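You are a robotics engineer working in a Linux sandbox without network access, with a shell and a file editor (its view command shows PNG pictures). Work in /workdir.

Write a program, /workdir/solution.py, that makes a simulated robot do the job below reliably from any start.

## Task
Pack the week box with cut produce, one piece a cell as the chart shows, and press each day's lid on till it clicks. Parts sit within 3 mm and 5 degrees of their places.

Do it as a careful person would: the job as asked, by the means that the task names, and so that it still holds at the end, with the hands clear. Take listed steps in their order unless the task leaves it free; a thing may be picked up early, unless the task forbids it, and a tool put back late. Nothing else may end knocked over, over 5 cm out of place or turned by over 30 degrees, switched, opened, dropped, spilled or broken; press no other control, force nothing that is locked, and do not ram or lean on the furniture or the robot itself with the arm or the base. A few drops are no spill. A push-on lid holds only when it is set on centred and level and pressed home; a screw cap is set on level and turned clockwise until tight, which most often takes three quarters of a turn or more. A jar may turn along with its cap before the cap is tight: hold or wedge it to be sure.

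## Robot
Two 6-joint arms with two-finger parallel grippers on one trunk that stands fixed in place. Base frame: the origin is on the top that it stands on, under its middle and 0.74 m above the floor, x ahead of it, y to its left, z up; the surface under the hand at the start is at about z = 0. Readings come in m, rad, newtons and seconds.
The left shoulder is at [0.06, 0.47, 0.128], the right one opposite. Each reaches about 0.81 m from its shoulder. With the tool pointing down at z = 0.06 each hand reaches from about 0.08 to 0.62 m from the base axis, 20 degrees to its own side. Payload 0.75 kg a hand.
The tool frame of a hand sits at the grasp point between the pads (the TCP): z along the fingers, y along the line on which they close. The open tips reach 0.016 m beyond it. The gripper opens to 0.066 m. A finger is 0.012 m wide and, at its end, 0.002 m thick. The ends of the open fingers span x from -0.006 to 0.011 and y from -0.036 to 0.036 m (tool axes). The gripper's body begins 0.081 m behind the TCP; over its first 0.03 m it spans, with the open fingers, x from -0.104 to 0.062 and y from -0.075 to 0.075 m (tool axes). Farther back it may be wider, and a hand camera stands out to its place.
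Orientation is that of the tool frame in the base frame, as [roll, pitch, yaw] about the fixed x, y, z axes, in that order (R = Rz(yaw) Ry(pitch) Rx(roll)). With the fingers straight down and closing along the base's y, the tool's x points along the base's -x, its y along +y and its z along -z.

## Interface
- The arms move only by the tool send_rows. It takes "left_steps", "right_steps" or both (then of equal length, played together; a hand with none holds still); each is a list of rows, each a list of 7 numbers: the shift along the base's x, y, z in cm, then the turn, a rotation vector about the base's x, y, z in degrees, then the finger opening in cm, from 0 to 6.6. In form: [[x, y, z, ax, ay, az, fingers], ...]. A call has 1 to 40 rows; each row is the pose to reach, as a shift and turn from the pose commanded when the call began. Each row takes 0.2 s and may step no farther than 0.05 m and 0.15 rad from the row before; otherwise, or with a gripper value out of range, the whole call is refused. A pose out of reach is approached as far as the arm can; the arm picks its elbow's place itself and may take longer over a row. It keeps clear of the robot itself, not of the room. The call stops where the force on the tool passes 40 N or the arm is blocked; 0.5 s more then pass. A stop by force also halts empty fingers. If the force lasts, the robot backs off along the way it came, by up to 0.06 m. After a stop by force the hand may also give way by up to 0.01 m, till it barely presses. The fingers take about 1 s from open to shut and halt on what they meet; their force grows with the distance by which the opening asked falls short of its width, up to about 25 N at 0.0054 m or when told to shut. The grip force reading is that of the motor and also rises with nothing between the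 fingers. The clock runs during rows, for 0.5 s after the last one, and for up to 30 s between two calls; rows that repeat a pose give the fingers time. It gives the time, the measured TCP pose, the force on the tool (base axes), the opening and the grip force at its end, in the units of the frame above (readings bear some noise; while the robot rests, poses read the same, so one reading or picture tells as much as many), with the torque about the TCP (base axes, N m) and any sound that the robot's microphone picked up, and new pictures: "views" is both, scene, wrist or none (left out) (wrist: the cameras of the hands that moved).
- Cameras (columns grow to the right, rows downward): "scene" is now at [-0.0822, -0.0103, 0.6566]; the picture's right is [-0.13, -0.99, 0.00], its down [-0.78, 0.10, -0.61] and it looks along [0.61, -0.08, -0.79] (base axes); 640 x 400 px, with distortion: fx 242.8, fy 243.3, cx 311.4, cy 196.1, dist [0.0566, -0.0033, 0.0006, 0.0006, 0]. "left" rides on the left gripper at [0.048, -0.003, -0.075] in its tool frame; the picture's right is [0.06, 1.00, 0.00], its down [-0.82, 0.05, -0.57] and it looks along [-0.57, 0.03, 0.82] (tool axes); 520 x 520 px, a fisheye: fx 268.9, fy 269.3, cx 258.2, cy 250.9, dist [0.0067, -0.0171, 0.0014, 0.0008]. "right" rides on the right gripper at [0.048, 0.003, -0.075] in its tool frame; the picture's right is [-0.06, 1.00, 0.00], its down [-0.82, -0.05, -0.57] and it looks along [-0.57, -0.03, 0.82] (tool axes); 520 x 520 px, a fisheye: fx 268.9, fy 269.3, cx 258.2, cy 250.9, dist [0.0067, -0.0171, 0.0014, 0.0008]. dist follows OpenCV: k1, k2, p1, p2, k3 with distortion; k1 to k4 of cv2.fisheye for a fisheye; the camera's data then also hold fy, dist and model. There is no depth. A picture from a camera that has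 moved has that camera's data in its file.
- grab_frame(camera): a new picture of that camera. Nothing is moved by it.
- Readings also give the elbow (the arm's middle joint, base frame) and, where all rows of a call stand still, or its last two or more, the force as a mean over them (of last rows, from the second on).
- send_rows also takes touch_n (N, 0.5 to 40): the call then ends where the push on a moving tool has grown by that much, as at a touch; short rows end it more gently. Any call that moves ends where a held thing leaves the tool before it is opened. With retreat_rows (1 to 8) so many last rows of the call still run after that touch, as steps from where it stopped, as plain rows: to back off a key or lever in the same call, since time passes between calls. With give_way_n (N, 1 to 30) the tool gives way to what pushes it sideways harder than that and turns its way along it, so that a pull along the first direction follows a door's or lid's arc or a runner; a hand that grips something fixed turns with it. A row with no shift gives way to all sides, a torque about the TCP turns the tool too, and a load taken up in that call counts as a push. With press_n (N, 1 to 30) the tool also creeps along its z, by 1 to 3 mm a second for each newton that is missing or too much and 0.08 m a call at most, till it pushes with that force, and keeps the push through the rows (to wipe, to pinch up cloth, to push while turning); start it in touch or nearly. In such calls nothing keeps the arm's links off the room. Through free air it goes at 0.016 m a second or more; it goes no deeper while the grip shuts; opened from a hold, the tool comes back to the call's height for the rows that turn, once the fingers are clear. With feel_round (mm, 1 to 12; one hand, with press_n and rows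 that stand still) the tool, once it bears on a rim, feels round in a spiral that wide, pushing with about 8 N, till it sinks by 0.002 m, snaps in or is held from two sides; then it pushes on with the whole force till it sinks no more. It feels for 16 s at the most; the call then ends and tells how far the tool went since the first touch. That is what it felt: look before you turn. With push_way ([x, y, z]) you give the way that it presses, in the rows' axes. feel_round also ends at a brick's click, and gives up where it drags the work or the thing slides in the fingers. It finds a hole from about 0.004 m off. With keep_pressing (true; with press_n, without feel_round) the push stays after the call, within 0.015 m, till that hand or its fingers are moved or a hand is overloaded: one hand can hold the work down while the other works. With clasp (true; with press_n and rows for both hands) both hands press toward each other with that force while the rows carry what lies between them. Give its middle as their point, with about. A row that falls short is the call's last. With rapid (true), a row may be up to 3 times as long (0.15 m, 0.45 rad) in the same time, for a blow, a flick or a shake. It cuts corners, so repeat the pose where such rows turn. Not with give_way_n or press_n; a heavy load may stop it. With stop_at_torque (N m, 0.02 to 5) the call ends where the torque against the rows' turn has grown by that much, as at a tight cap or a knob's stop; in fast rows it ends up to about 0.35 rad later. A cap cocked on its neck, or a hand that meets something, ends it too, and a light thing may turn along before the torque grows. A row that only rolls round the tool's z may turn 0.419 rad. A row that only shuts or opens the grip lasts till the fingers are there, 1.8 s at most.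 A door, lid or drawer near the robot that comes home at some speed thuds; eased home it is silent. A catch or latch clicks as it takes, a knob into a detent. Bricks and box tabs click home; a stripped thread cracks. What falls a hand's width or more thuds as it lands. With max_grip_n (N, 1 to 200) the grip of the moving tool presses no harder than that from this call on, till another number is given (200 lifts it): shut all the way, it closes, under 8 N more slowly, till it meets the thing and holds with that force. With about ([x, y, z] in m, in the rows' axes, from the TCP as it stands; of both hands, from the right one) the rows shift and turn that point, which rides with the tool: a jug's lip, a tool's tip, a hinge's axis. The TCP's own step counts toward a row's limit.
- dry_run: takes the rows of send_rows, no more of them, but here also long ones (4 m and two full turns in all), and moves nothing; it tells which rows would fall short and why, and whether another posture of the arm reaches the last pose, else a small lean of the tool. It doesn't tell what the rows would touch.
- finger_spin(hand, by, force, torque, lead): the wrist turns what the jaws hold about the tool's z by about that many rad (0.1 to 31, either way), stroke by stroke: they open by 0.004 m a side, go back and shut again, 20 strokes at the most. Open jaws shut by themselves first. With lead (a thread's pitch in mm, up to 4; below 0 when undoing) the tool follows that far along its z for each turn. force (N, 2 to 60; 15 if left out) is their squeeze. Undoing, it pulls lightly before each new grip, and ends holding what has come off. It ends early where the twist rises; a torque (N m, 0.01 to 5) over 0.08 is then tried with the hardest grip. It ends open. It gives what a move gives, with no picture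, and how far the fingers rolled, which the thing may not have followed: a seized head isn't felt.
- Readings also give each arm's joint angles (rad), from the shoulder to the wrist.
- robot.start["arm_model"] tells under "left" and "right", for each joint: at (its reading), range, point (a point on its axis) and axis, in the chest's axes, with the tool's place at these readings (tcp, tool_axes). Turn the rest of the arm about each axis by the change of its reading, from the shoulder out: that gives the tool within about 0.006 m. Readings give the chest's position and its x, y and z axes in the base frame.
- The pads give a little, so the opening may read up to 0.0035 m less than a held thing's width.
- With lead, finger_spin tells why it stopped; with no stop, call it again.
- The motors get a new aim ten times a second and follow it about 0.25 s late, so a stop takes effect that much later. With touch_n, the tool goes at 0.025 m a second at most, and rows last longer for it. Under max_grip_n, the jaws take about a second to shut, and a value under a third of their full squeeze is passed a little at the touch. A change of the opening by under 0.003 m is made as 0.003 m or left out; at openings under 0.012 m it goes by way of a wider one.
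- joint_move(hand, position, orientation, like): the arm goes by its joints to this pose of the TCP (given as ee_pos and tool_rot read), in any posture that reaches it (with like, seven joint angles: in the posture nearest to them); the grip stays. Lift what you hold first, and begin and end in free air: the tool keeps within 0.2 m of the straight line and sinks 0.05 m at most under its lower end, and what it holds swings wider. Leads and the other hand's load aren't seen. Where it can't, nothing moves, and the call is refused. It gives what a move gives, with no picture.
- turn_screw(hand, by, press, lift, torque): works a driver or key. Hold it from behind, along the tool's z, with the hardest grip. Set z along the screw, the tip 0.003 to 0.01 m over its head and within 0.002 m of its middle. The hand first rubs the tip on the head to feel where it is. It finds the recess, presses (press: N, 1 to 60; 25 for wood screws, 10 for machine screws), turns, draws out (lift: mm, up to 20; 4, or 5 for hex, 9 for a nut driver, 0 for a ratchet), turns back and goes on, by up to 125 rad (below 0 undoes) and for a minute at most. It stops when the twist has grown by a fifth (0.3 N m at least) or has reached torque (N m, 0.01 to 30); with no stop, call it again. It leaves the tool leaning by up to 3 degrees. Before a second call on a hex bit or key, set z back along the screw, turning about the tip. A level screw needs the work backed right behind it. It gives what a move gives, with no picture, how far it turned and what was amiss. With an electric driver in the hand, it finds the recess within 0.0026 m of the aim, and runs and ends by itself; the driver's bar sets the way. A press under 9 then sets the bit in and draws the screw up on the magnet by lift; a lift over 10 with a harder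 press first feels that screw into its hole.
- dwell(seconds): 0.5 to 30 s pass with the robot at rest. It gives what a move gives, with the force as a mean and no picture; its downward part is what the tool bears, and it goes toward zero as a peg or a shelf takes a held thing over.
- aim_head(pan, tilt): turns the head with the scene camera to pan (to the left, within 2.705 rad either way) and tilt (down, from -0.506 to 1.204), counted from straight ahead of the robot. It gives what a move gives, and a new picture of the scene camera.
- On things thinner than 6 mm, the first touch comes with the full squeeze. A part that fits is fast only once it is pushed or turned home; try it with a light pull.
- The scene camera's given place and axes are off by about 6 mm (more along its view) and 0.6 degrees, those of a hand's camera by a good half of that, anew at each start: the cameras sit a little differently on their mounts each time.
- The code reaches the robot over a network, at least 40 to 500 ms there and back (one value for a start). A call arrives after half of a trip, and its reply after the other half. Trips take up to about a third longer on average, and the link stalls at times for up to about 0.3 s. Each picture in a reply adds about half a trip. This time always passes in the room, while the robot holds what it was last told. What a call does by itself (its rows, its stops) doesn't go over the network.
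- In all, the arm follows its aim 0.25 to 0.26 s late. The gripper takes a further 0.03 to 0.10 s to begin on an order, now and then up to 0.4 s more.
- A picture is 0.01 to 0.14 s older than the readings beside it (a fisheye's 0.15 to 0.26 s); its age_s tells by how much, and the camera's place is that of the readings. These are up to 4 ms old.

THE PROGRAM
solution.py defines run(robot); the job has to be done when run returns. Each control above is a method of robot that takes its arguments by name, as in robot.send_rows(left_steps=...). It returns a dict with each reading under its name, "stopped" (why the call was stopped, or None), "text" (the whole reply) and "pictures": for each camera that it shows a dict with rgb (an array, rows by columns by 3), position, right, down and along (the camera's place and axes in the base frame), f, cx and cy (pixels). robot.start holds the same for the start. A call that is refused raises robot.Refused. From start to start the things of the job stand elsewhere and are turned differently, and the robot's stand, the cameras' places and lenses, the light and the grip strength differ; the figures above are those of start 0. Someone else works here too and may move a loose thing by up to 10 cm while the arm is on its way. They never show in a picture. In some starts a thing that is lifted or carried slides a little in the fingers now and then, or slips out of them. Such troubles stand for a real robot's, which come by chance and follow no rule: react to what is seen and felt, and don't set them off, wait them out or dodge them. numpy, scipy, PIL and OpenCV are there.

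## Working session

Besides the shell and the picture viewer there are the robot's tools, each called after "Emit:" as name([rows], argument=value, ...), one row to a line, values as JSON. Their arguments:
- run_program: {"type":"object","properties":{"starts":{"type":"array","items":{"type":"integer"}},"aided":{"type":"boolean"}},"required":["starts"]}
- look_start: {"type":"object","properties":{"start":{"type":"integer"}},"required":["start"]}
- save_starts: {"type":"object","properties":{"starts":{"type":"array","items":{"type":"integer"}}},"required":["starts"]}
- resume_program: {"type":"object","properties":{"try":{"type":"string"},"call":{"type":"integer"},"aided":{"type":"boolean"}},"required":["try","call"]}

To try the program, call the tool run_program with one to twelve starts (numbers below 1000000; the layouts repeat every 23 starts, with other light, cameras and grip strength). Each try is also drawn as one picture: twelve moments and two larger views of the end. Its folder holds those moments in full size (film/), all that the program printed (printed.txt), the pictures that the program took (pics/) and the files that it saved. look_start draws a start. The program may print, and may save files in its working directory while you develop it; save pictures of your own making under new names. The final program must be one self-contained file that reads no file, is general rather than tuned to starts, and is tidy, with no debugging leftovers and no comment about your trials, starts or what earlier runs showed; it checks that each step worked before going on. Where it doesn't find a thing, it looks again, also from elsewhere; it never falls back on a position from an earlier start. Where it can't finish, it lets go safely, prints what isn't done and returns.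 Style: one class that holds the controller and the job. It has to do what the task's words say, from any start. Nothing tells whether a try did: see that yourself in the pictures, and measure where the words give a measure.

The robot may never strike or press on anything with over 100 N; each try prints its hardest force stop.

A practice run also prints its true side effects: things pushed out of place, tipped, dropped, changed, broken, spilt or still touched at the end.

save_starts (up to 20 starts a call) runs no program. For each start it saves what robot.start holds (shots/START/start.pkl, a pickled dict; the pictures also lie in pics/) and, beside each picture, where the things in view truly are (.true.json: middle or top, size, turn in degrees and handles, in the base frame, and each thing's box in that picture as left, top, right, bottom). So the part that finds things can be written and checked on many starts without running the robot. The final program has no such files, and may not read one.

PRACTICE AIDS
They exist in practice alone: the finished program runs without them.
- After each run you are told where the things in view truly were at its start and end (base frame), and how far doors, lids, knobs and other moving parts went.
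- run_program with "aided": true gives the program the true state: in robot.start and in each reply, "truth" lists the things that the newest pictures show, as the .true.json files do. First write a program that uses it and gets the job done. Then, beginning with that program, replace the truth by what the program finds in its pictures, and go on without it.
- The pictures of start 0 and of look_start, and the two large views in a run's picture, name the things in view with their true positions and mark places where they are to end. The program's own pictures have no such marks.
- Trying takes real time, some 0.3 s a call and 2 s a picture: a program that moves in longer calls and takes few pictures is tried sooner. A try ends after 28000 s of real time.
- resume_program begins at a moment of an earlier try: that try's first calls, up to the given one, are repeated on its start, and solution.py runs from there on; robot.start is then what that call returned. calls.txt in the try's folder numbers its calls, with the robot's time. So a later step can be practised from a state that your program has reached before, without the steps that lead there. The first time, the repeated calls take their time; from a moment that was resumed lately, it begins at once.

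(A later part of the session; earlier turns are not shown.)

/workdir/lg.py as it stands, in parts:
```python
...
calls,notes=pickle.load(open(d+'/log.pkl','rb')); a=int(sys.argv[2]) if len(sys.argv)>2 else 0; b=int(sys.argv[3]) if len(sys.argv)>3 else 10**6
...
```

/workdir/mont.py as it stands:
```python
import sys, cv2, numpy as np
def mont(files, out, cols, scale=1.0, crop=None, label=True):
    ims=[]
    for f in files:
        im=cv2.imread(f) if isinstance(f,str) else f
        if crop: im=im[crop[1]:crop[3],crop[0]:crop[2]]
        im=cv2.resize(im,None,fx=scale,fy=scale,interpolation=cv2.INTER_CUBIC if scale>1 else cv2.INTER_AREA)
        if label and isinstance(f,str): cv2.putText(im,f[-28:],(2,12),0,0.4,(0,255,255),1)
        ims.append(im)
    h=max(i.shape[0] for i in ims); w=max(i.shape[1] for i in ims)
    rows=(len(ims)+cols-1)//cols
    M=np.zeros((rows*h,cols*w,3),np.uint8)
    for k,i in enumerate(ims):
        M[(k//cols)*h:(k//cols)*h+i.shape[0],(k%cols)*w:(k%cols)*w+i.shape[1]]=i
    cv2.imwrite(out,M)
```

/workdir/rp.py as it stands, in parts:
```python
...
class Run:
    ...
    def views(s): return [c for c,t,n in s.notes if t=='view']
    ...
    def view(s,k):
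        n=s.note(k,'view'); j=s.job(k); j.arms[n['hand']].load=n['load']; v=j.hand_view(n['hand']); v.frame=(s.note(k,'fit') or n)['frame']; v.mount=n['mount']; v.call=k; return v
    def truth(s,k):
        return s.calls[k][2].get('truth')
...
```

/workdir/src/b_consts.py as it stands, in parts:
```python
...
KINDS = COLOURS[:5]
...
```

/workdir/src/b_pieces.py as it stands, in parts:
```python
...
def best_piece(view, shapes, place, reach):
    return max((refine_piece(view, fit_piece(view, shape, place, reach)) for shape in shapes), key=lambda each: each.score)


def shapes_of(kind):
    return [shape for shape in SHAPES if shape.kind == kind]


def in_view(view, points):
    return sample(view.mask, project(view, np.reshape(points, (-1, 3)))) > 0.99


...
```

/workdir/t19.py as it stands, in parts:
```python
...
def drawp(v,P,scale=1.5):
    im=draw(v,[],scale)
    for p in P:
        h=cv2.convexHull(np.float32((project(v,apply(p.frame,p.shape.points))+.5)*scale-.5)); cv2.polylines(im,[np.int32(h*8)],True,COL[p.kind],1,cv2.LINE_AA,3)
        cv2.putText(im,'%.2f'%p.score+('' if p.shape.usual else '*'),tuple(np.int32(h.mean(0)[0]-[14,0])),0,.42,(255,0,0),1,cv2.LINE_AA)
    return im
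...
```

```bash
cd /workdir && cat src/g_pack.py src/h_lids.py
```

```text
    # ------------------------------------------------------------ packing

    def pick(self, grasp):
        """Takes a piece and lifts it to the height at which it is carried."""
        hand, goal, piece = grasp.hand, grasp.goal, grasp.piece
        floor = piece.frame[2, 3]
        above = drawn_back(goal, floor + piece.shape.size[2] + 0.008)
        self.move(hand, above, opening=grasp.opening)
        self.settle(hand, above)
        self.forget(piece)
        if self.presence(hand, piece) < 0.25:
            self.phantoms.append(piece.frame[:3, 3])
            raise Setback(f"the {piece.kind} isn't under the fingers")
        self.failed.append(goal)
        for again in range(2):
            if piece.shape.grip_height:
                self.move(hand, goal, step=0.012, free=False)
            else:       # to be held well, it has to be taken at the very bottom
                self.move(hand, at_height(goal, floor - 0.004 - 0.002 * again), step=0.01, free=False)
                self.move(hand, at_height(goal, self.where(hand)[2, 3] + 0.0005), free=False)
            if self.where(hand)[2, 3] > goal[2, 3] + 0.008:
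                raise Setback(f"the fingers didn't get down round the {piece.kind}")
            self.set_fingers(hand, 0, rows=8, max_grip_n=PRODUCE_GRIP)
            width = self.width(hand)
            if 0.015 < width < grasp.opening - 0.002 and (grasp.width is None or abs(width - grasp.width) < 0.006):
                break
            self.set_fingers(hand, grasp.opening)
            if width < 0.005:
                self.phantoms.append(piece.frame[:3, 3])
            if again or piece.shape.grip_height or width < 0.015:
                raise Setback(f"the grip on the {piece.kind} is {1000 * width:.0f} mm wide")
        grasp.held, grasp.hang = width, self.where(hand)[2, 3] - floor
        self.arms[hand].load = apply(inverse(self.where(hand)) @ piece.frame, piece.shape.points * 1.15)
        self.rise(hand, max(CARRY_HEIGHT, floor + 0.03) + grasp.hang)
        self.check_load(grasp)
        self.failed.pop()

    def presence(self, hand, piece):
        return refine_piece(self.hand_view(hand), piece).score

    def holds(self, grasp):
        return self.arms[grasp.hand].load is not None and self.width(grasp.hand) > grasp.held - 0.008

    def check_load(self, grasp):
        if not self.holds(grasp):
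            raise Setback(f"the {grasp.piece.kind} has left the fingers")

    def put_in_cell(self, cell, grasp, inner):
        """Carries the piece along its row, over the cells that are full, and lets it down into its own."""
        hand, height = grasp.hand, CARRY_HEIGHT + grasp.hang
        way = [at_height(self.cell_frame(cell) @ inner, height)]
        if apply(inverse(self.box), self.where(hand)[:3, 3])[1] > BOX_OUTLINE[3] and cell[0] > 0:
            way.insert(0, self.within_reach(hand, at_height(self.cell_frame((0, cell[1])) @ inner, height)))
        self.travel(hand, *way, height=height)
        for _ in range(4):
            self.check_load(grasp)
            seen = self.check_box(hand).shows_box
            goal = self.cell_frame(cell) @ inner
            if seen and distance(goal, self.where(hand)) < 0.008:
                break
            self.move(hand, at_height(goal, height) if seen else self.within_reach(hand, shifted(self.where(hand), z=0.03)))
        else:
            raise Setback("the box isn't seen under the hand")
        self.settle(hand, at_height(goal, height - 0.01))
        self.move(hand, goal, step=0.008, free=False)
        self.check_load(grasp)
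        if self.where(hand)[2, 3] > goal[2, 3] + 0.008:
            raise Setback(f"the {grasp.piece.kind} doesn't go into its cell")
        self.let_go(hand, self.width(hand) + 0.006)
        self.move(hand, at_height(goal, TRAVEL_HEIGHT), step=0.015)
        self.check_cell(hand, cell)

    def check_cell(self, hand, cell):
        """Counts a cell as packed once its piece is seen in it."""
        self.set_fingers(hand, FULL_OPENING, rows=4)
        if not self.shows_packed(self.check_box(hand), cell, 0.42):
            middle = self.cell_frame(cell)[:3, 3]
            heading = self.bearing(hand, middle)[0]
            self.overlook(hand, middle + 0.03 * np.array([np.cos(heading), np.sin(heading), 0]), heading, 0.11)
            if not self.shows_packed(self.check_box(hand), cell, 0.4):
                raise Setback(f"the {self.chart[cell]} isn't seen in its cell")
        self.packed.add(cell)

    def put_down(self, grasp, spot):
        hand, piece, goal = grasp.hand, grasp.piece, at_height(spot, self.floor_at(spot[:3, 3]) + grasp.hang)
        self.travel(hand, at_height(goal, CARRY_HEIGHT + grasp.hang), height=CARRY_HEIGHT + grasp.hang)
        self.check_load(grasp)
        self.move(hand, shifted(goal, z=0.03), step=0.02)
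        self.move(hand, shifted(goal, z=-0.001), step=0.008, free=False)
        self.check_load(grasp)
        self.let_go(hand, grasp.opening)
        piece.frame = at_height(spot @ inverse(grasp.goal) @ piece.frame, self.floor_at(spot[:3, 3]))
        self.pieces.append(piece)
        self.rise(hand)

    def next_plan(self, cell):
        """The plan for a cell. Pieces near the right arm go first, which clears the spots that both arms reach."""
        best = None
        for piece in sorted((each for each in self.pieces if each.kind == self.chart[cell]),
                            key=lambda each: self.bearing("right", each.frame[:3, 3])[1]):
            plan = self.plan(cell, piece)
            if plan and (best is None or plan.cost < best.cost - 4):
                best = plan
            if best and best.cost < RELAY_COST + 4:
                break
        return best

    def advance(self, cell, plan):
        """Brings a piece one step nearer its cell."""
        for _ in range(3):
            hand, piece = plan.grasp.hand, plan.grasp.piece
            self.make_way_for(hand)
            self.travel(hand, drawn_back(plan.grasp.goal, piece.frame[2, 3] + 0.08), opening=FULL_OPENING)
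            seen = self.look_at_piece(hand, piece)
            plan = self.plan(cell, seen, [hand])
            if plan is None:
                raise Setback(f"the {hand} hand can't take the {piece.kind} as it lies")
            if distance(seen.frame, piece.frame) < 0.01:
                break
        self.pick(plan.grasp)
        try:
            if plan.spot is None:
                self.put_in_cell(cell, plan.grasp, plan.inner)
            else:
                self.put_down(plan.grasp, plan.spot)
        except Setback:
            self.lost_at = self.where(hand)[:3, 3]
            if self.holds(plan.grasp):
                self.rise(hand, CARRY_HEIGHT + plan.grasp.hang)
                self.put_down(plan.grasp, plan.grasp.goal)
            raise

    def pack_next(self):
        """Works on the first empty cell for which there is a plan."""
        if self.missing():
            self.search_pieces()
        for cell in self.chart:
            plan = cell not in self.packed and self.next_plan(cell)
            if plan:
                return self.advance(cell, plan)
        if self.pieces:
            kind = self.pieces[0].kind
            self.phantoms.append(self.pieces[0].frame[:3, 3])
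            self.forget(self.pieces[0])
            raise Setback(f"neither hand can take the {kind} as it lies")

    # ------------------------------------------------------------ lids

    def seat(self, day):
        return self.box @ flat(0, day_y(day), 0, BOX_TOP - LID_PLUG)

    def note_lid(self, day, lid):
        self.lids[day] = lid
        self.right_edge = min(self.right_edge, lid[1, 3] - LID_OUTLINE[1] * abs(lid[1, 0]))

    def spot_lid(self, day, around, reach, turns):
        """Looks for a lid near this pose from where the right hand is. True if it was found."""
        lid = find_lid(self.hand_view("right"), day, around, reach, turns)
        if lid is None:
            self.lids.pop(day, None)
            self.lost_at = around[:3, 3]
        else:
            self.note_lid(day, lid)
        return lid is not None

    def search_lid(self, day):
        for turned in rad([0, -50]):
            for centre in self.search_round((-0.1, 0.2, -0.32, 0.13)):
                self.overlook("right", centre, self.bearing("right", centre)[0] + turned, 0.2)
                self.check_box("right")
                if self.spot_lid(day, flat(*centre[:2], 0), 0.15, np.arange(0, 180, 6)):
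                    return
        raise GiveUp(f"not found: {DAYS[day]}'s lid")

    def lid_grasp(self, day):
        """The right hand's best pose round a lid's handle: goal in the base frame, grip in that of the lid.

        Close to the arm's base there is only room to take the handle by its ends."""
        hand, lid, seat, ways = "right", self.lids[day], self.seat(day), []
        terrain = self.terrain(lid)
        for turned, heading, tilt in product((0, np.pi), rad([0, 90, -90]), TILTS):
            width, opening = (HANDLE_LENGTH, FULL_OPENING) if heading else (HANDLE_WIDTH, LID_OPENING)
            grip = hand_pose((0, 0, LID_PLATE + 0.001 + 0.006 * abs(tilt)), heading, tilt)
            goal = lid @ flat(0, 0, turned) @ grip
            cost = (self.strain(hand, goal, yaw_of(lid) + turned + heading, tilt, drawn_back(goal, LID_CARRY + 0.012))
                    + self.strain(hand, seat @ grip, yaw_of(seat) + heading, tilt, shifted(seat, z=0.06) @ grip)
                    + self.crowding(terrain, goal, opening) + 3 * abs(heading)
                    + 0.3 * np.linalg.norm(difference(goal, self.where(hand))[:3]))
            ways.append(SimpleNamespace(day=day, goal=goal, grip=grip, heading=heading, width=width, opening=opening, cost=cost))
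        best = min(ways, key=lambda way: way.cost)
        if best.cost > 40:
            self.lost_at = self.lids.pop(day)[:3, 3]
            raise Setback(f"{DAYS[day]}'s lid can't be taken as it lies")
        return best

    def take_lid(self, day):
        """Comes down on a lid's handle, looking on the way, and lifts the lid. Gives the grasp."""
        hand = "right"
        self.make_way_for(hand)
        if day not in self.lids:
            self.search_lid(day)
        for above, reach, turns in ((0.11, 0.1, np.arange(0, 180, 6)), (0.06, 0.012, [-4, 0, 4]), (0.027, 0.006, [0])):
            grasp = self.lid_grasp(day)
            goal = grasp.goal @ pose(position=[0, 0, -above])
            if above > 0.1 or np.linalg.norm(difference(goal, self.where(hand))[:3]) > 0.5:
                self.travel(hand, self.within_reach(hand, goal), height=LID_CARRY + 0.012, opening=FULL_OPENING)
            else:
                self.move(hand, goal, opening=FULL_OPENING if above > 0.05 else grasp.opening)
            if not self.spot_lid(day, self.lids[day], reach, turns):
                raise Setback(f"{DAYS[day]}'s lid isn't where it was")
        grasp = self.lid_grasp(day)
        self.arms[hand].opening = grasp.opening
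        self.settle(hand, grasp.goal @ pose(position=[0, 0, -0.025]))
        self.lost_at = self.lids.pop(day)[:3, 3]
        self.move(hand, grasp.goal, step=0.01, free=False)
        if self.where(hand)[2, 3] > grasp.goal[2, 3] + 0.006:
            raise Setback(f"the fingers didn't get down round the handle of {DAYS[day]}'s lid")
        self.set_fingers(hand, 0, rows=8, max_grip_n=LID_GRIP)
        self.carry_lid(grasp, inverse(grasp.grip))
        self.rise(hand, max(LID_CARRY, self.lost_at[2] + 0.04) + grasp.grip[2, 3])
        return grasp

    def holds_lid(self, grasp):
        return self.arms["right"].load is not None and abs(self.width("right") - grasp.width) < 0.0045

    def carry_lid(self, grasp, held):
        """Notes the lid's pose in the hand's frame."""
        self.arms["right"].load = apply(held, plane_points((-0.099, 0.099, -0.033, 0.033), 0.066, LID_PLATE).reshape(-1, 3))
        if not self.holds_lid(grasp):
            raise Setback("the lid isn't in the fingers")

    def aim_lid(self, grasp, follow):
        """Looks at the box and at the lid in the fingers. Gives the hand's pose that would seat the lid."""
        view = self.check_box("right", follow)
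        hand_frame = view.frame @ inverse(view.mount)
        doubt = (0.08, 0.008, 0.04, 0.002, 0.008, 0.005) if grasp.heading else (0.008, 0.08, 0.02, 0.008, 0.002, 0.005)
        fits = [fit_lid(view, view.open_mask, hand_frame @ twist([0, pitch, 0, slid, 0, 0]) @ inverse(grasp.grip), doubt, (8, 5, 3, 2, 1.5))
                for pitch, slid in ((0, 0), (0, -0.012), (0, 0.012), (-0.2, 0), (0.2, 0))]
        lid, share = max(fits, key=lambda fit: fit[1])
        if share < 0.55:
            raise Setback(f"{DAYS[grasp.day]}'s lid isn't seen in the fingers")
        self.carry_lid(grasp, inverse(hand_frame) @ lid)
        return self.seat(grasp.day) @ inverse(lid) @ hand_frame, view.shows_box

    def set_lid_on(self, grasp, nudge):
        """Lowers the lid on to its column, centred and level."""
        hand = "right"
        for _ in range(4):
            goal, seen = self.aim_lid(grasp, follow=True)
            if seen and distance(goal, self.where(hand)) < 0.012:
                break
            self.move(hand, self.within_reach(hand, shifted(goal, z=0.06 if seen else 0.1)))
        else:
            raise Setback("the box isn't seen under the lid")
        for height in (0.012, 0.008, 0.008):
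            self.move(hand, shifted(goal, z=height), step=0.012)
            goal = shifted(self.aim_lid(grasp, follow=False)[0], *nudge)
            self.settle(hand, shifted(goal, z=0.009), within=0.001, tries=4)
            if not self.clicked:
                self.move(hand, goal, step=0.004, free=False)
            if self.clicked or distance(goal, self.where(hand)) < 0.0015:
                return

    def press_lid(self, grasp):
        """Carries the lid to its column and presses it on until it clicks."""
        hand, arm = "right", self.arms["right"]
        way = [self.within_reach(hand, at_height(self.seat(grasp.day), LID_CARRY + 0.015) @ grasp.grip)]
        if apply(inverse(self.box), self.where(hand)[:3, 3])[1] < BOX_OUTLINE[2] - 0.05:
            way.insert(0, self.box @ flat(0, BOX_OUTLINE[2] - 0.05, 0, LID_CARRY) @ grasp.grip)
        self.travel(hand, *way, height=LID_CARRY)
        for nudge in LID_NUDGES:
            self.set_lid_on(grasp, nudge)
            for _ in range(8):
                if self.clicked or self.reading[hand + "_contact_force"][2] > LID_PUSH:
                    break
                self.send(hand, [shifted(arm.command, z=-depth) for depth in (0.002, 0.004, 0.005, 0.005)])
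            self.move(hand, self.where(hand), free=False)
            if self.clicked:
                return
            self.move(hand, shifted(self.where(hand), z=0.05), step=0.012)
        raise Setback(f"{DAYS[grasp.day]}'s lid doesn't click")

    def close(self, day):
        hand = "right"
        if day in self.closed:
            return
        grasp = self.take_lid(day)
        self.clicked = False
        try:
            self.press_lid(grasp)
        except Setback:
            self.lost_at = self.where(hand)[:3, 3]
            if not self.clicked:
                if self.holds_lid(grasp):
                    self.travel(hand, shifted(grasp.goal, z=0.03), height=LID_CARRY + grasp.grip[2, 3])
                    self.move(hand, grasp.goal, step=0.01, free=False)
                    self.lids[day] = grasp.goal @ inverse(grasp.grip)
                raise
        self.closed.add(day)
        self.let_go(hand, grasp.opening)
        self.rise(hand, 0.14)
        self.set_fingers(hand, FULL_OPENING, rows=4)
        self.check_lid(day)

    def check_lid(self, day):
        """Looks whether a lid is on its seat. One that has clicked holds the box, and is never lifted again."""
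        for turned in rad([0, -50]):
            if turned:
                self.overlook("right", self.seat(day)[:3, 3], self.bearing("right", self.seat(day)[:3, 3])[0] + turned, 0.17)
            view = self.check_box("right")
            lid, share = fit_lid(view, view.mask, self.seat(day), (0.01, 0.01, 0.03, 0.003, 0.003, 0.002), (5, 3, 2, 1.5))
            if share > 0.5 and distance(lid, self.seat(day)) < 0.003:
                return
        print(f"{DAYS[day]}'s lid has clicked, but isn't seen on its seat.")

    # ------------------------------------------------------------ the job

    def persist(self, tries, step, *arguments):
        """Does a step, and after a setback does it again."""
        for _ in range(tries):
            try:
                self.free_hands()
                return step(*arguments)
            except Setback as setback:
                print(f"Setback: {setback}.")
        raise GiveUp(f"{tries} setbacks in a row")

    def prepare(self):
        head_view = self.find_things()
        self.calibrate("right")
        self.read_chart(head_view)
        self.calibrate("left")
        self.survey_tray()

    def run(self):
        try:
            self.persist(3, self.prepare)
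            for _ in range(4 * len(self.chart)):
                if self.packed != self.chart.keys():
                    self.persist(12, self.pack_next)
            for day in range(len(DAYS)):
                if all((day, row) in self.packed for row in range(len(ROWS))):
                    self.persist(8, self.close, day)
        except GiveUp as reason:
            print(f"Giving up: {reason}.")
        try:
            self.free_hands()
            for hand in HANDS:
                self.park(hand)
        except Setback as setback:
            print(f"The hands aren't parked: {setback}.")
        undone = [f"{DAYS[day]}'s {ROWS[row]} cell" for day, row in np.ndindex(len(DAYS), len(ROWS)) if (day, row) not in self.packed]
        undone += [f"{name}'s lid" for day, name in enumerate(DAYS) if day not in self.closed]
        print("Not done: " + ", ".join(undone) + "." if undone else "The box is packed and all its lids are on.")
```

```bash
cd /workdir && cat dbg.py e8.py rp.py lg.py ck.py t56.py t19.py
```

```text
# ================= practice only
import pickle as _pickle, time as _time, traceback as _tb
class Recorder:
    def __init__(s, robot):
        s._r = robot; s.start = robot.start; s.Refused = robot.Refused; s.calls = [('start', {}, s._lean(robot.start))]; s.notes = []
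        s.truth = robot.start.get('truth')
    def _lean(s, r):
        if not isinstance(r, dict): return r
        r = dict(r)
        if r.get('pictures'): r['pictures'] = {k: {a: b for a, b in p.items() if a != 'rgb'} for k, p in r['pictures'].items()}
        return r
    def __getattr__(s, name):
        f = getattr(s._r, name)
        def call(**kw):
            r = f(**kw); s.calls.append((name, kw, s._lean(r)))
            if isinstance(r, dict) and r.get('truth'): s.truth = r['truth']
            return r
        return call
    def note(s, tag, **kw): s.notes.append((len(s.calls) - 1, tag, kw))
    def dump(s): _pickle.dump((s.calls, s.notes), open('log.pkl', 'wb'))
def true_box(t):
    b = [x for x in t or [] if x['name'] == 'week box']
    return flat(*b[0]['centre'][:2], rad(b[0]['yaw'] + 90)) @ flat(.0113, 0, 0) if b else None
class Logged(WeekBoxJob):
    def hand_view(self, hand):
        v = super().hand_view(hand); v.call = len(self.robot.calls) - 1
        self.robot.note('view', hand=hand, frame=v.frame, mount=v.mount, width=self.width(hand), where=self.where(hand), load=self.arms[hand].load, box=self.box)
        return v
    def keep_fit(self, view, fit):
        super().keep_fit(view, fit); view.fit = fit
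        self.robot.note('fit', hand=view.hand, frame=view.frame, state=self.state.copy(), doubt=self.doubt.copy(), share=fit.share, in_view=fit.in_view, surprise=fit.surprise)
    def say(self, *a):
        self.robot.note('say', text=' '.join(str(x) for x in a))
    def true_near(self, kind, place):
        T = [t for t in self.robot.truth or [] if t['name'].startswith(kind)]
        return min(T, key=lambda t: np.linalg.norm(np.array(t['centre'][:2]) - place[:2])) if T else None
    def shape_no(self, p): return [i for i, s in enumerate(SHAPES) if s is p.shape][0]
    def snapshot(self):
        self.robot.note('state', pieces=[(self.shape_no(p), p.frame.copy(), p.score) for p in self.pieces], packed=set(self.packed), closed=set(self.closed), tray=self.tray, card=self.card, lids=dict(self.lids), chart=dict(self.chart), state=self.state.copy(), doubt=self.doubt.copy(), lost_at=self.lost_at, right_edge=self.right_edge, phantoms=list(self.phantoms), failed=list(self.failed), arms=_pickle.loads(_pickle.dumps(self.arms)))
    def free_hands(self):
        super().free_hands(); self.snapshot()
    def look_at_piece(self, hand, piece):
        try: seen = super().look_at_piece(hand, piece)
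        except Setback: self.say('look', hand, piece.kind, 'none'); raise
        self.robot.note('look', hand=hand, kind=piece.kind, was=piece.frame, seen=(seen.kind, self.shape_no(seen), seen.frame, seen.score))
        self.say('look', hand, piece.kind, '%s %.2f off %.0f' % ('' if seen.shape.usual else '*%d' % self.shape_no(seen), seen.score, 1000 * distance(seen.frame, piece.frame)))
        return seen
    def presence(self, hand, piece):
        s = super().presence(hand, piece); self.say('presence %s %.2f' % (piece.kind, s)); return s
    def pick(self, grasp):
        self.say('pick', grasp.hand, grasp.piece.kind, grasp.goal[:3, 3].round(3), 'h%.0f t%.0f' % (np.degrees(wrap(yaw_of(grasp.goal) + np.pi)), np.degrees(grasp.tilt)), 'c%.1f' % grasp.cost)
        super().pick(grasp); self.say('held %.1f hang %.1f' % (grasp.held * 1000, grasp.hang * 1000))
    def check_cell(self, hand, cell):
        self.say('cell', cell); super().check_cell(hand, cell); self.robot.note('cell', cell=cell, kind=self.chart[cell])
    def remember(self, found):
        before = list(self.pieces); super().remember(found)
        if self.packed or len(before) > 10: self.say('found', [(p.kind, self.shape_no(p), p.frame[:3, 3].round(3).tolist(), round(float(p.score), 2)) for p in self.pieces if not any(distance(p.frame, b.frame) < .01 for b in before)], 'missing', self.missing())
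    def spot_lid(self, day, around, *a):
        ok = super().spot_lid(day, around, *a); self.say('spot', day, ok and (1000 * difference(self.lids[day], around)).round(0))
        if ok: self.robot.note('held', lid=self.lids[day])
        return ok
    def carry_lid(self, grasp, held):
        self.robot.note('held', lid=self.where('right') @ held); super().carry_lid(grasp, held)
    def aim_lid(self, grasp, follow):
        goal, seen = super().aim_lid(grasp, follow); self.say('aim', grasp.day, seen, (1000 * difference(goal, self.where('right'))).round(1), 'slid', (1000 * difference(grasp.grip @ inverse(goal) @ self.seat(grasp.day), np.eye(4))).round(0)); return goal, seen
    def persist(self, tries, step, *a):
        def wrapped(*a):
            try: step(*a)
            except Setback as s: self.say('SETBACK', s); raise
        super().persist(tries, wrapped, *a)
def debug_run(robot, body, cls=Logged):
    np.set_printoptions(suppress=True, linewidth=200)
    R = Recorder(robot); j = cls(R)
    try: body(j)
    except Exception as e: print(_tb.format_exc()[-500:])
    finally: R.dump(); print(len(j.packed), len(j.closed), j.reading['time_s'], len(R.calls))
def run(robot):
    def body(j):
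        j.run(); j.robot.grab_frame(camera='scene')
    debug_run(robot,body)
import pickle, glob, sys, os, numpy as np, cv2, time, json
from mont import mont
np.set_printoptions(suppress=True,linewidth=200,precision=4)
def source(): return ''.join(open(p).read() for p in sorted(glob.glob('/workdir/src/[a-y]_*.py')))
exec(source()); exec(open('/workdir/dbg.py').read())
class Run:
    def __init__(s,d):
        s.d=d if os.path.isdir(d) else sorted(glob.glob('/workdir/runs/'+d+'*'))[0]; s.calls,s.notes=pickle.load(open(s.d+'/log.pkl','rb'))
        nums=sorted({int(os.path.basename(f).split('_')[0]) for f in glob.glob(s.d+'/pics/*.png')}); ks=[k for k,c in enumerate(s.calls) if isinstance(c[2],dict) and c[2].get('pictures')]
        if len(nums)!=len(ks): print('picture count',len(nums),len(ks))
        s.num=dict(zip(ks,nums))
    def reply(s,k):
        r=dict(s.calls[k][2])
        if r.get('pictures'):
            r['pictures']={c:dict(p,rgb=cv2.imread(f'{s.d}/pics/{s.num[k]:03d}_{c}.png')[...,::-1].copy()) for c,p in r['pictures'].items()}
        return r
    def reading(s,k):
        while 'time_s' not in s.calls[k][2]: k-=1
        return s.calls[k][2]
    def note(s,k,tag):
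        n=[n for c,t,n in s.notes if c==k and t==tag]; return n[-1] if n else None
    def views(s): return [c for c,t,n in s.notes if t=='view']
    def job(s,k=0,cls=None):
        """a job object as it stood at call k"""
        R=SimpleNamespace(start=s.reply(0),calls=[],note=lambda *a,**k:None); j=(cls or WeekBoxJob)(R); s.seek(j,k)
        f=[n for c,t,n in s.notes if c<k and t=='fit']
        if f: j.state=f[-1]['state'].copy(); j.doubt=f[-1]['doubt'].copy() if 'doubt' in f[-1] else j.doubt
        return j
    def seek(s,j,k):
        j.reading=s.reading(k); j.robot.grab_frame=lambda camera: s.reply(k)
    def view(s,k):
        n=s.note(k,'view'); j=s.job(k); j.arms[n['hand']].load=n['load']; v=j.hand_view(n['hand']); v.frame=(s.note(k,'fit') or n)['frame']; v.mount=n['mount']; v.call=k; return v
    def truth(s,k):
        return s.calls[k][2].get('truth')
def draw(v,items,scale=2,mask=False):
    im=v.rgb[...,::-1].copy()
    if mask: im=(im*(0.5+0.5*v.mask[...,None])).astype(np.uint8)
    im=cv2.resize(im,None,fx=scale,fy=scale,interpolation=cv2.INTER_CUBIC)
    for P,col in items:
        for p in project(v,np.asarray(P).reshape(-1,3)):
            cv2.circle(im,(int((p[0]+.5)*scale*8-4),int((p[1]+.5)*scale*8-4)),6,col,-1,cv2.LINE_AA,3)
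    return im
import pickle,sys,glob,numpy as np
d=glob.glob('runs/'+sys.argv[1]+'*')[0] if not sys.argv[1].startswith('runs') else sys.argv[1]
d='runs/'+sys.argv[1] if glob.glob('runs/'+sys.argv[1]) else d
calls,notes=pickle.load(open(d+'/log.pkl','rb')); a=int(sys.argv[2]) if len(sys.argv)>2 else 0; b=int(sys.argv[3]) if len(sys.argv)>3 else 10**6
full=len(sys.argv)>4
for k,(n,kw,r) in enumerate(calls):
    if not a<=k<=b: continue
    if full and 'time_s' in r and n!='grab_frame':
        h='left' if 'left_steps' in kw else 'right'
        print(k,n,h[0],len(kw.get(h+'_steps',[])),{x:y for x,y in kw.items() if 'steps' not in x} or '','t%.1f'%r['time_s'],r[h+'_ee_pos'],'w%.1f g%.1f'%(r[h+'_grip_width']*1000,r[h+'_grip_force']),r[h+'_contact_force'],r.get('stopped') or '',r.get('heard') or '')
    elif r.get('stopped'): print(k,'STOP',r['stopped'][:70])
    elif r.get('heard'): print(k,'HEARD',r['heard'])
    for c,t,x in notes:
        if c==k and t=='say': print(k,'  ',x['text'])
        if c==k and t=='fit' and full: print(k,'   fit %.2f n%d s%.0f'%(x['share'],x['in_view'],x['surprise']))
from rp import *
CH=[['apple','cucumber','kale'],['pineapple','apple','carrot'],['cucumber','kale','pineapple'],['kale','carrot','apple'],['carrot','pineapple','cucumber']]
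for d in sorted(glob.glob('runs/'+sys.argv[1]+'*')):
    calls,notes=pickle.load(open(d+'/log.pkl','rb'))
    cells={}; lids={}; box=None
    for n,kw,r in calls:
        T=r.get('truth') or []
        b=true_box(T)
        if b is None: continue
        box=b
        for t in T:
            p=apply(inverse(box),t['centre']); kind=t['name'].split()[0]
            if kind in KINDS and inside(p,(-.092,.092,-.166,.166)) and p[2]<.045:
                cells[int(round(2-p[1]/DAY_PITCH)),int(round(p[0]/ROW_PITCH+1))]=(kind,t['foot_top_z'][1])
            if 'lid' in t['name']:
                day=[x.lower() for x in DAYS].index(kind); lids[day]=(round(1000*np.hypot(p[0],p[1]-day_y(day)),1),round(1000*p[2]),t.get('tilt'))
    bad=[(c,cells.get(c)) for c in np.ndindex(5,3) if cells.get(c,[0])[0]!=CH[c[0]][c[1]]]
    high=[(c,v) for c,v in cells.items() if v[1]>.052]
    say=[(c,n['text']) for c,t,n in notes if t=='say']
    pres=[float(s.split()[-1]) for c,s in say if s.startswith('presence')]
    last=[r['time_s'] for n,kw,r in calls if 'time_s' in r][-1]
    print(d[5:],'t%.0f'%last,'calls',len(calls),'picks',len(pres),'minpres',sorted(pres)[:2],'bad',bad,'high',high,'lids',len(lids),[v for v in lids.values() if v[0]>2.5 or v[1]!=69],'snaps',sum('snap' in str(r.get('heard')) for n,kw,r in calls))
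    for c,s in say:
        if 'SETBACK' in s: print('     ',c,s[8:120])
from t19 import *
r=Run(sys.argv[1]); ims=[]
for k in map(int,sys.argv[2:]):
    v=r.view(k); items=[(t['centre'],(255,0,255)) for t in r.truth(k) or [] if t['name'].split()[0] in KINDS]
    im=draw(v,items,1.0); cv2.putText(im,str(k),(5,20),0,.7,(255,255,255),2); ims.append(im)
mont(ims,'v/a.png',3,1)
from rp import *
COL=dict(apple=(0,0,255),carrot=(0,140,255),cucumber=(0,255,0),kale=(255,255,0),pineapple=(255,0,255))
def drawp(v,P,scale=1.5):
    im=draw(v,[],scale)
    for p in P:
        h=cv2.convexHull(np.float32((project(v,apply(p.frame,p.shape.points))+.5)*scale-.5)); cv2.polylines(im,[np.int32(h*8)],True,COL[p.kind],1,cv2.LINE_AA,3)
        cv2.putText(im,'%.2f'%p.score+('' if p.shape.usual else '*'),tuple(np.int32(h.mean(0)[0]-[14,0])),0,.42,(255,0,0),1,cv2.LINE_AA)
    return im
if __name__=='__main__':
  ims=[]
  for n,i in (('006_start2',11),('006_start2',13),('008_start5',22),('008_start4',20)):
    r=Run(n); v=r.view(r.views()[i]); t=time.time()
    P=find_pieces(v,plane_points((.17,.55,.04,.32),.04,.004).reshape(-1,3),[s for s in SHAPES if s.usual]); print(len(P),time.time()-t)
    ims.append(drawp(v,P))
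  mont(ims,'v/a.png',2)
```

```bash
cd /workdir && python3 lg.py 021_start54 | cut -c1-220 | tail -50; ls runs/021_start54; python3 - <<'E'
from rp import *
r=Run('021_start54'); print(r.views())
for t in r.calls[0][2]['truth']: print(t['name'],t['centre'],t.get('size'))
E
```

```text
32    found [('apple', 0, [0.235, 0.098, 0.004], 0.75)] missing ['cucumber']
34    found [] missing ['cucumber']
36    found [] missing ['cucumber']
38    found [('cucumber', 4, [0.423, 0.112, 0.004], 0.74)] missing ['cucumber']
40    found [] missing ['cucumber']
42    found [] missing ['cucumber']
44    found [] missing ['cucumber']
46    found [] missing ['cucumber']
48    found [] missing ['cucumber']
50    found [] missing ['cucumber']
52    found [] missing ['cucumber']
55    found [] missing ['cucumber']
57    found [] missing ['cucumber']
59    found [] missing ['cucumber']
61    found [] missing ['cucumber']
63    found [] missing ['cucumber']
65    found [] missing ['cucumber']
68    found [] missing ['cucumber']
70    found [] missing ['cucumber']
72    found [] missing ['cucumber']
74    found [] missing ['cucumber']
76    found [] missing ['cucumber']
78    found [] missing ['cucumber']
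80    found [] missing ['cucumber']
82    found [] missing ['cucumber']
84    found [] missing ['cucumber']
86    found [] missing ['cucumber']
89    found [] missing ['cucumber']
91    found [] missing ['cucumber']
93    found [] missing ['cucumber']
95    found [] missing ['cucumber']
97    found [] missing ['cucumber']
99    found [] missing ['cucumber']
calls.txt
film
film.png
log.pkl
pics
printed.txt
solution.py
[5, 7, 9, 11, 13, 15, 17, 20, 22, 24, 26, 28, 30, 32, 34, 36, 38, 40, 42, 44, 46, 48, 50, 52, 55, 57, 59, 61, 63, 65, 68, 70, 72, 74, 76, 78, 80, 82, 84, 86, 89, 91, 93, 95, 97, 99]
week box [0.295, -0.142, 0.03] [0.332, 0.212, 0.06]
kale floret [0.479, 0.258, 0.023] [0.048, 0.037, 0.038]
cucumber round [0.413, 0.254, 0.024] [0.044, 0.043, 0.039]
apple wedge [0.222, 0.242, 0.018] [0.053, 0.041, 0.028]
carrot stub [0.351, 0.248, 0.019] [0.046, 0.033, 0.03]
apple wedge [0.227, 0.168, 0.018] [0.053, 0.041, 0.028]
pineapple cube [0.288, 0.243, 0.025] [0.037, 0.043, 0.041]
pineapple cube [0.292, 0.172, 0.025] [0.037, 0.043, 0.041]
kale floret [0.483, 0.187, 0.023] [0.048, 0.037, 0.038]
cucumber round [0.42, 0.182, 0.024] [0.044, 0.043, 0.039]
apple wedge [0.234, 0.097, 0.018] [0.053, 0.041, 0.028]
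carrot stub [0.355, 0.177, 0.019] [0.046, 0.033, 0.03]
kale floret [0.488, 0.113, 0.023] [0.048, 0.037, 0.038]
cucumber round [0.423, 0.11, 0.024] [0.044, 0.043, 0.039]
pineapple cube [0.294, 0.103, 0.025] [0.037, 0.043, 0.041]
carrot stub [0.36, 0.107, 0.019] [0.046, 0.033, 0.03]
```

```bash
cd /workdir && cat > t57.py <<'E'
from t19 import *
r=Run(sys.argv[1]); ims=[]
for k in map(int,sys.argv[2:]):
    v=r.view(k); T=[t for t in r.truth(k) or [] if t['name'].split()[0] in KINDS]
    P=[best_piece(v,shapes_of(t['name'].split()[0]),np.r_[t['centre'][:2],t['foot_top_z'][0]],0.014) for t in T if in_view(v,t['centre'])[0]]
    im=drawp(v,P,1.3); cv2.putText(im,str(k),(5,20),0,.7,(255,255,255),2); ims.append(im)
mont(ims,'v/a.png',min(len(ims),2 if len(ims)<5 else 3),1)
E
python3 t57.py 021_start54 30 32 36 38
```

```text
(no output)
```

View /workdir/v/a.png

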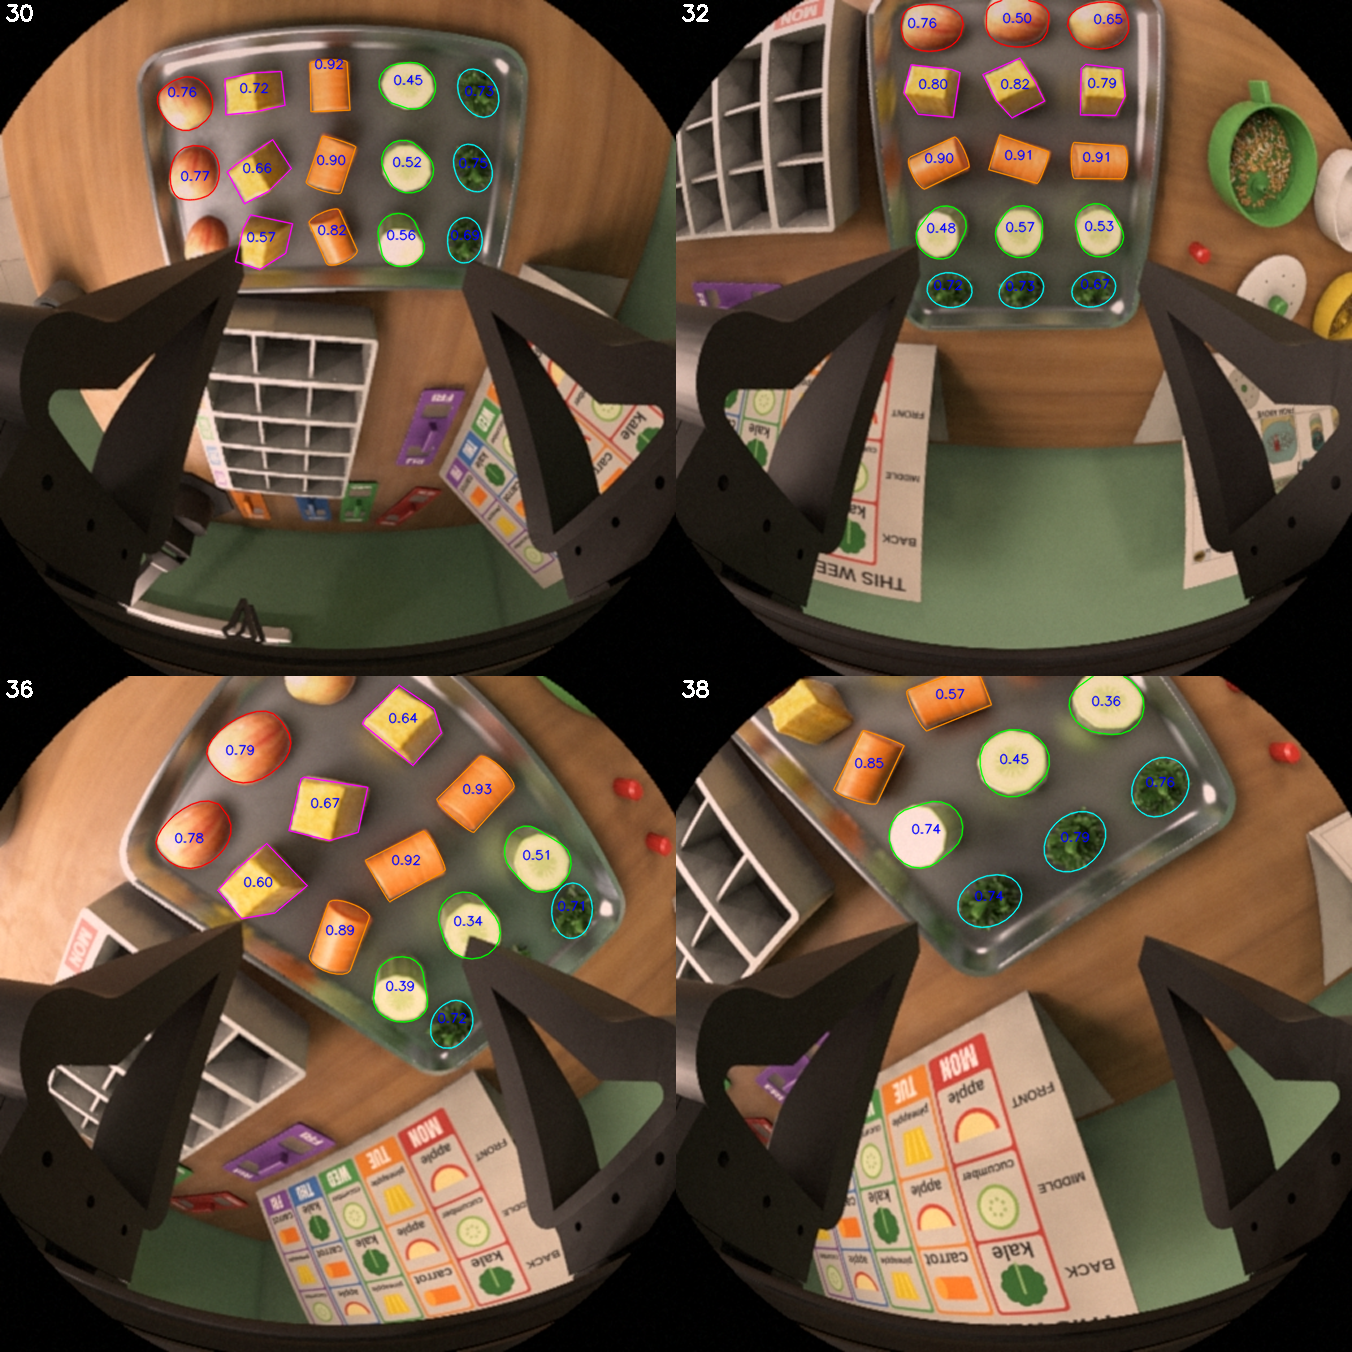

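```bash
cd /workdir && python3 - <<'E'
from rp import *
r=Run('021_start53')
names={}
for n,kw,x in r.calls:
    for t in x.get('truth') or []: names.setdefault(t['name'],t)
print(list(names))
for k,(n,kw,x) in enumerate(r.calls):
    if x.get('stopped') or (x.get('heard') and 'snap' not in x['heard']): print(k,n,[a for a in kw if 'steps' in a],x.get('stopped'),x.get('heard'),x['left_ee_pos'],x['left_contact_force'],x['right_ee_pos'],x['right_contact_force'])
E
cat runs/021_start53/printed.txt | cut -c1-150; grep -il pan runs/021_start53/*.txt; grep -rl "pan" shots/0/*.json shots/0/pics/*.true.json 2>/dev/null | head
```

```text
['week box', 'kale floret', 'cucumber round', 'apple wedge', 'carrot stub', 'pineapple cube', 'monday lid', 'tuesday lid', 'wednesday lid']
281 send_rows ['left_steps'] stopped in row 8 (left hand): the held thing left the tool; the commanded pose is now the measured one None [0.2798, 0.17, 0.1067] [1.2, -1.0, 0.2] [0.2452, -0.4298, 0.2496] [-0.8, -0.3, -1.3]
386 send_rows ['left_steps'] stopped in row 5 (left hand): the force on the tool passed its limit at 50 N (the readings are from after the stop); the commanded pose is now the measured one None [0.1576, 0.0998, 0.0663] [-1.4, 1.9, 6.4] [0.2452, -0.4304, 0.2483] [-1.4, 0.0, -0.4]
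403 send_rows ['left_steps'] stopped in row 5 (left hand): the force on the tool passed its limit at 57 N (the readings are from after the stop); the commanded pose is now the measured one None [0.1583, 0.1009, 0.0655] [-1.2, 3.6, 6.1] [0.2454, -0.4304, 0.2482] [0.0, -0.1, -0.2]
420 send_rows ['left_steps'] stopped in row 4 (left hand): the force on the tool passed its limit at 48 N (the readings are from after the stop); the commanded pose is now the measured one None [0.1572, 0.0966, 0.066] [-0.5, 0.5, 6.2] [0.2454, -0.4304, 0.2482] [-0.3, -0.1, 0.7]
435 send_rows ['left_steps'] stopped in row 7 (left hand): the held thing left the tool; the commanded pose is now the measured one None [0.1729, 0.1217, 0.1029] [-0.8, -0.8, 0.0] [0.2454, -0.4304, 0.2482] [0.8, -0.4, 0.0]
Setback: stopped in row 8 (left hand): the held thing left the tool.
Setback: the carrot isn't where it was.
Setback: the grip on the carrot is 0 mm wide.
Setback: the grip on the carrot is 0 mm wide.
Setback: stopped in row 5 (left hand): the force on the tool passed its limit at 50 N (the readings are from after the stop).
Setback: stopped in row 5 (left hand): the force on the tool passed its limit at 57 N (the readings are from after the stop).
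Setback: stopped in row 4 (left hand): the force on the tool passed its limit at 48 N (the readings are from after the stop).
Setback: stopped in row 7 (left hand): the held thing left the tool.
Setback: the carrot isn't where it was.
Setback: the carrot isn't where it was.
Setback: neither hand can take the carrot as it lies.
The box is packed and all its lids are on.
15 5 1752.4 792
```

```bash
cd /workdir && python3 lg.py 021_start57 360 | grep -v "presence\|held\|aim\|spot\|cell" | cut -c1-170 | awk 'NR<70'; tail -5 runs/021_start57/printed.txt
```

```text
362    look right carrot  0.79 off 3
362    pick right carrot [0.176 0.098 0.012] h75 t6 c0.4
374    found [] missing ['carrot']
376    found [] missing ['carrot']
379    found [] missing ['carrot']
382    found [] missing ['carrot']
385    found [] missing ['carrot']
388    found [] missing ['carrot']
390    found [] missing ['carrot']
393    found [] missing ['carrot']
396    found [] missing ['carrot']
399    found [] missing ['carrot']
401    found [] missing ['carrot']
404    found [] missing ['carrot']
407    found [] missing ['carrot']
409    found [('carrot', 2, [0.191, -0.362, 0.0], 0.63)] missing []
411    look right carrot  0.59 off 15
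413    look right carrot  0.48 off 16
415    look right carrot  0.55 off 16
415    pick right carrot [ 0.204 -0.369  0.008] h-80 t6 c1.7
422    SETBACK the grip on the carrot is 0 mm wide
425    found [] missing ['carrot']
427    found [('carrot', 2, [0.183, -0.362, 0.0], 0.59)] missing []
430    look left pineapple  0.81 off 3
430    pick left pineapple [0.23  0.246 0.026] h0 t0 c0.3
445    look right pineapple  0.60 off 3
445    pick right pineapple [0.176 0.098 0.026] h70 t6 c3.4
467    look left cucumber  0.69 off 9
467    pick left cucumber [0.347 0.246 0.023] h-40 t0 c0.0
480    look right cucumber  0.70 off 3
480    pick right cucumber [0.174 0.094 0.023] h45 t6 c0.5
497    SETBACK neither hand can take the carrot as it lies
499    found [] missing ['carrot']
501    found [] missing ['carrot']
503    found [] missing ['carrot']
505    found [] missing ['carrot']
507    found [] missing ['carrot']
509    found [] missing ['carrot']
511    found [] missing ['carrot']
513    found [] missing ['carrot']
515    found [] missing ['carrot']
517    found [] missing ['carrot']
520    found [] missing ['carrot']
522    found [] missing ['carrot']
524    found [] missing ['carrot']
526    found [] missing ['carrot']
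528    found [] missing ['carrot']
530    found [] missing ['carrot']
533    found [('carrot', 2, [0.185, -0.364, 0.0], 0.57)] missing []
533    SETBACK neither hand can take the carrot as it lies
535    found [] missing ['carrot']
537    found [] missing ['carrot']
539    found [] missing ['carrot']
541    found [] missing ['carrot']
543    found [] missing ['carrot']
545    found [] missing ['carrot']
547    found [] missing ['carrot']
549    found [] missing ['carrot']
551    found [] missing ['carrot']
553    found [] missing ['carrot']
556    found [] missing ['carrot']
558    found [] missing ['carrot']
560    found [] missing ['carrot']
562    found [] missing ['carrot']
564    found [] missing ['carrot']
566    found [] missing ['carrot']
569    found [('carrot', 2, [0.185, -0.364, 0.0], 0.56)] missing []
569    SETBACK neither hand can take the carrot as it lies
571    found [] missing ['carrot']
Setback: stopped in row 23 (right hand): the force on the tool passed its limit at 45 N (the readings are from after the stop).
Setback: the carrot isn't where it was.
Giving up: 12 setbacks in a row.
Not done: Friday's front cell, Monday's lid, Tuesday's lid, Wednesday's lid, Thursday's lid, Friday's lid.
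14 0 2060.5 856
```

```bash
cd /workdir && python3 - <<'E'
from rp import *
for s in (46,48,52,53,55,56,57,58,59):
    r=Run('021_start%d'%s); out=[]
    for k,(n,kw,x) in enumerate(r.calls):
        if n=='send_rows':
            h='left' if 'left_steps' in kw else 'right'
            f=np.linalg.norm(x[h+'_contact_force'])
            if f>19 or x.get('heard'): out.append((k,h[0],int(f),x.get('heard') or ''))
    print(s,out)
E
grep -n -i "pan\b" -r runs/021_start53/calls.txt | head -3; ls runs/021_start53/film | head -20; cat start0/pics/000_scene.json | head -c 600; ls start0 start0/pics
```

```text
46 [(503, 'r', 15, 'snap'), (528, 'r', 20, 'snap'), (552, 'r', 12, 'snap'), (575, 'r', 19, 'snap'), (598, 'r', 13, 'snap')]
48 [(473, 'r', 13, 'snap'), (497, 'r', 15, 'snap'), (521, 'r', 18, 'snap'), (544, 'r', 23, 'snap'), (566, 'r', 13, 'snap')]
52 [(85, 'l', 19, ''), (124, 'l', 19, ''), (486, 'r', 17, 'snap'), (511, 'r', 14, 'snap'), (534, 'r', 17, 'snap'), (556, 'r', 12, 'snap'), (578, 'r', 26, 'snap')]
53 [(199, 'r', 23, ''), (450, 'l', 29, ''), (558, 'r', 20, ''), (642, 'r', 19, ''), (693, 'r', 16, 'snap'), (716, 'r', 13, 'snap'), (738, 'r', 15, 'snap'), (761, 'r', 18, 'snap'), (784, 'r', 18, 'snap')]
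55 [(422, 'r', 18, 'snap'), (449, 'r', 23, 'snap'), (480, 'r', 18, 'snap'), (503, 'r', 23, 'snap'), (525, 'r', 13, 'snap')]
56 [(441, 'r', 19, 'snap'), (463, 'r', 4, 'snap'), (487, 'r', 8, 'snap'), (513, 'r', 18, 'snap'), (534, 'r', 8, 'snap')]
57 []
58 [(442, 'r', 11, 'snap'), (466, 'r', 13, 'snap'), (491, 'r', 16, 'snap'), (517, 'r', 18, 'snap'), (542, 'r', 9, 'snap')]
59 [(384, 'r', 22, ''), (440, 'r', 11, 'snap'), (463, 'r', 18, 'snap'), (486, 'r', 20, 'snap'), (509, 'r', 25, 'snap'), (533, 'r', 15, 'snap')]
00_0s.png
01_55s.png
02_107s.png
03_175s.png
04_280s.png
05_439s.png
06_607s.png
07_792s.png
08_984s.png
09_1220s.png
10_1505s.png
11_1753s.png
{"position": [-0.0822, -0.0103, 0.6566], "right": [-0.1319, -0.9913, 0.0], "down": [-0.7831, 0.1042, -0.6131], "along": [0.6078, -0.0809, -0.79], "f": 242.8, "cx": 311.4, "cy": 196.1, "fy": 243.3, "dist": [0.0566, -0.0033, 0.0006, 0.0006, 0], "model": "radial", "age_s": 0.033}start0:
pics

start0/pics:
000_left.json
000_left.png
000_right.json
000_right.png
000_scene.json
000_scene.png
```

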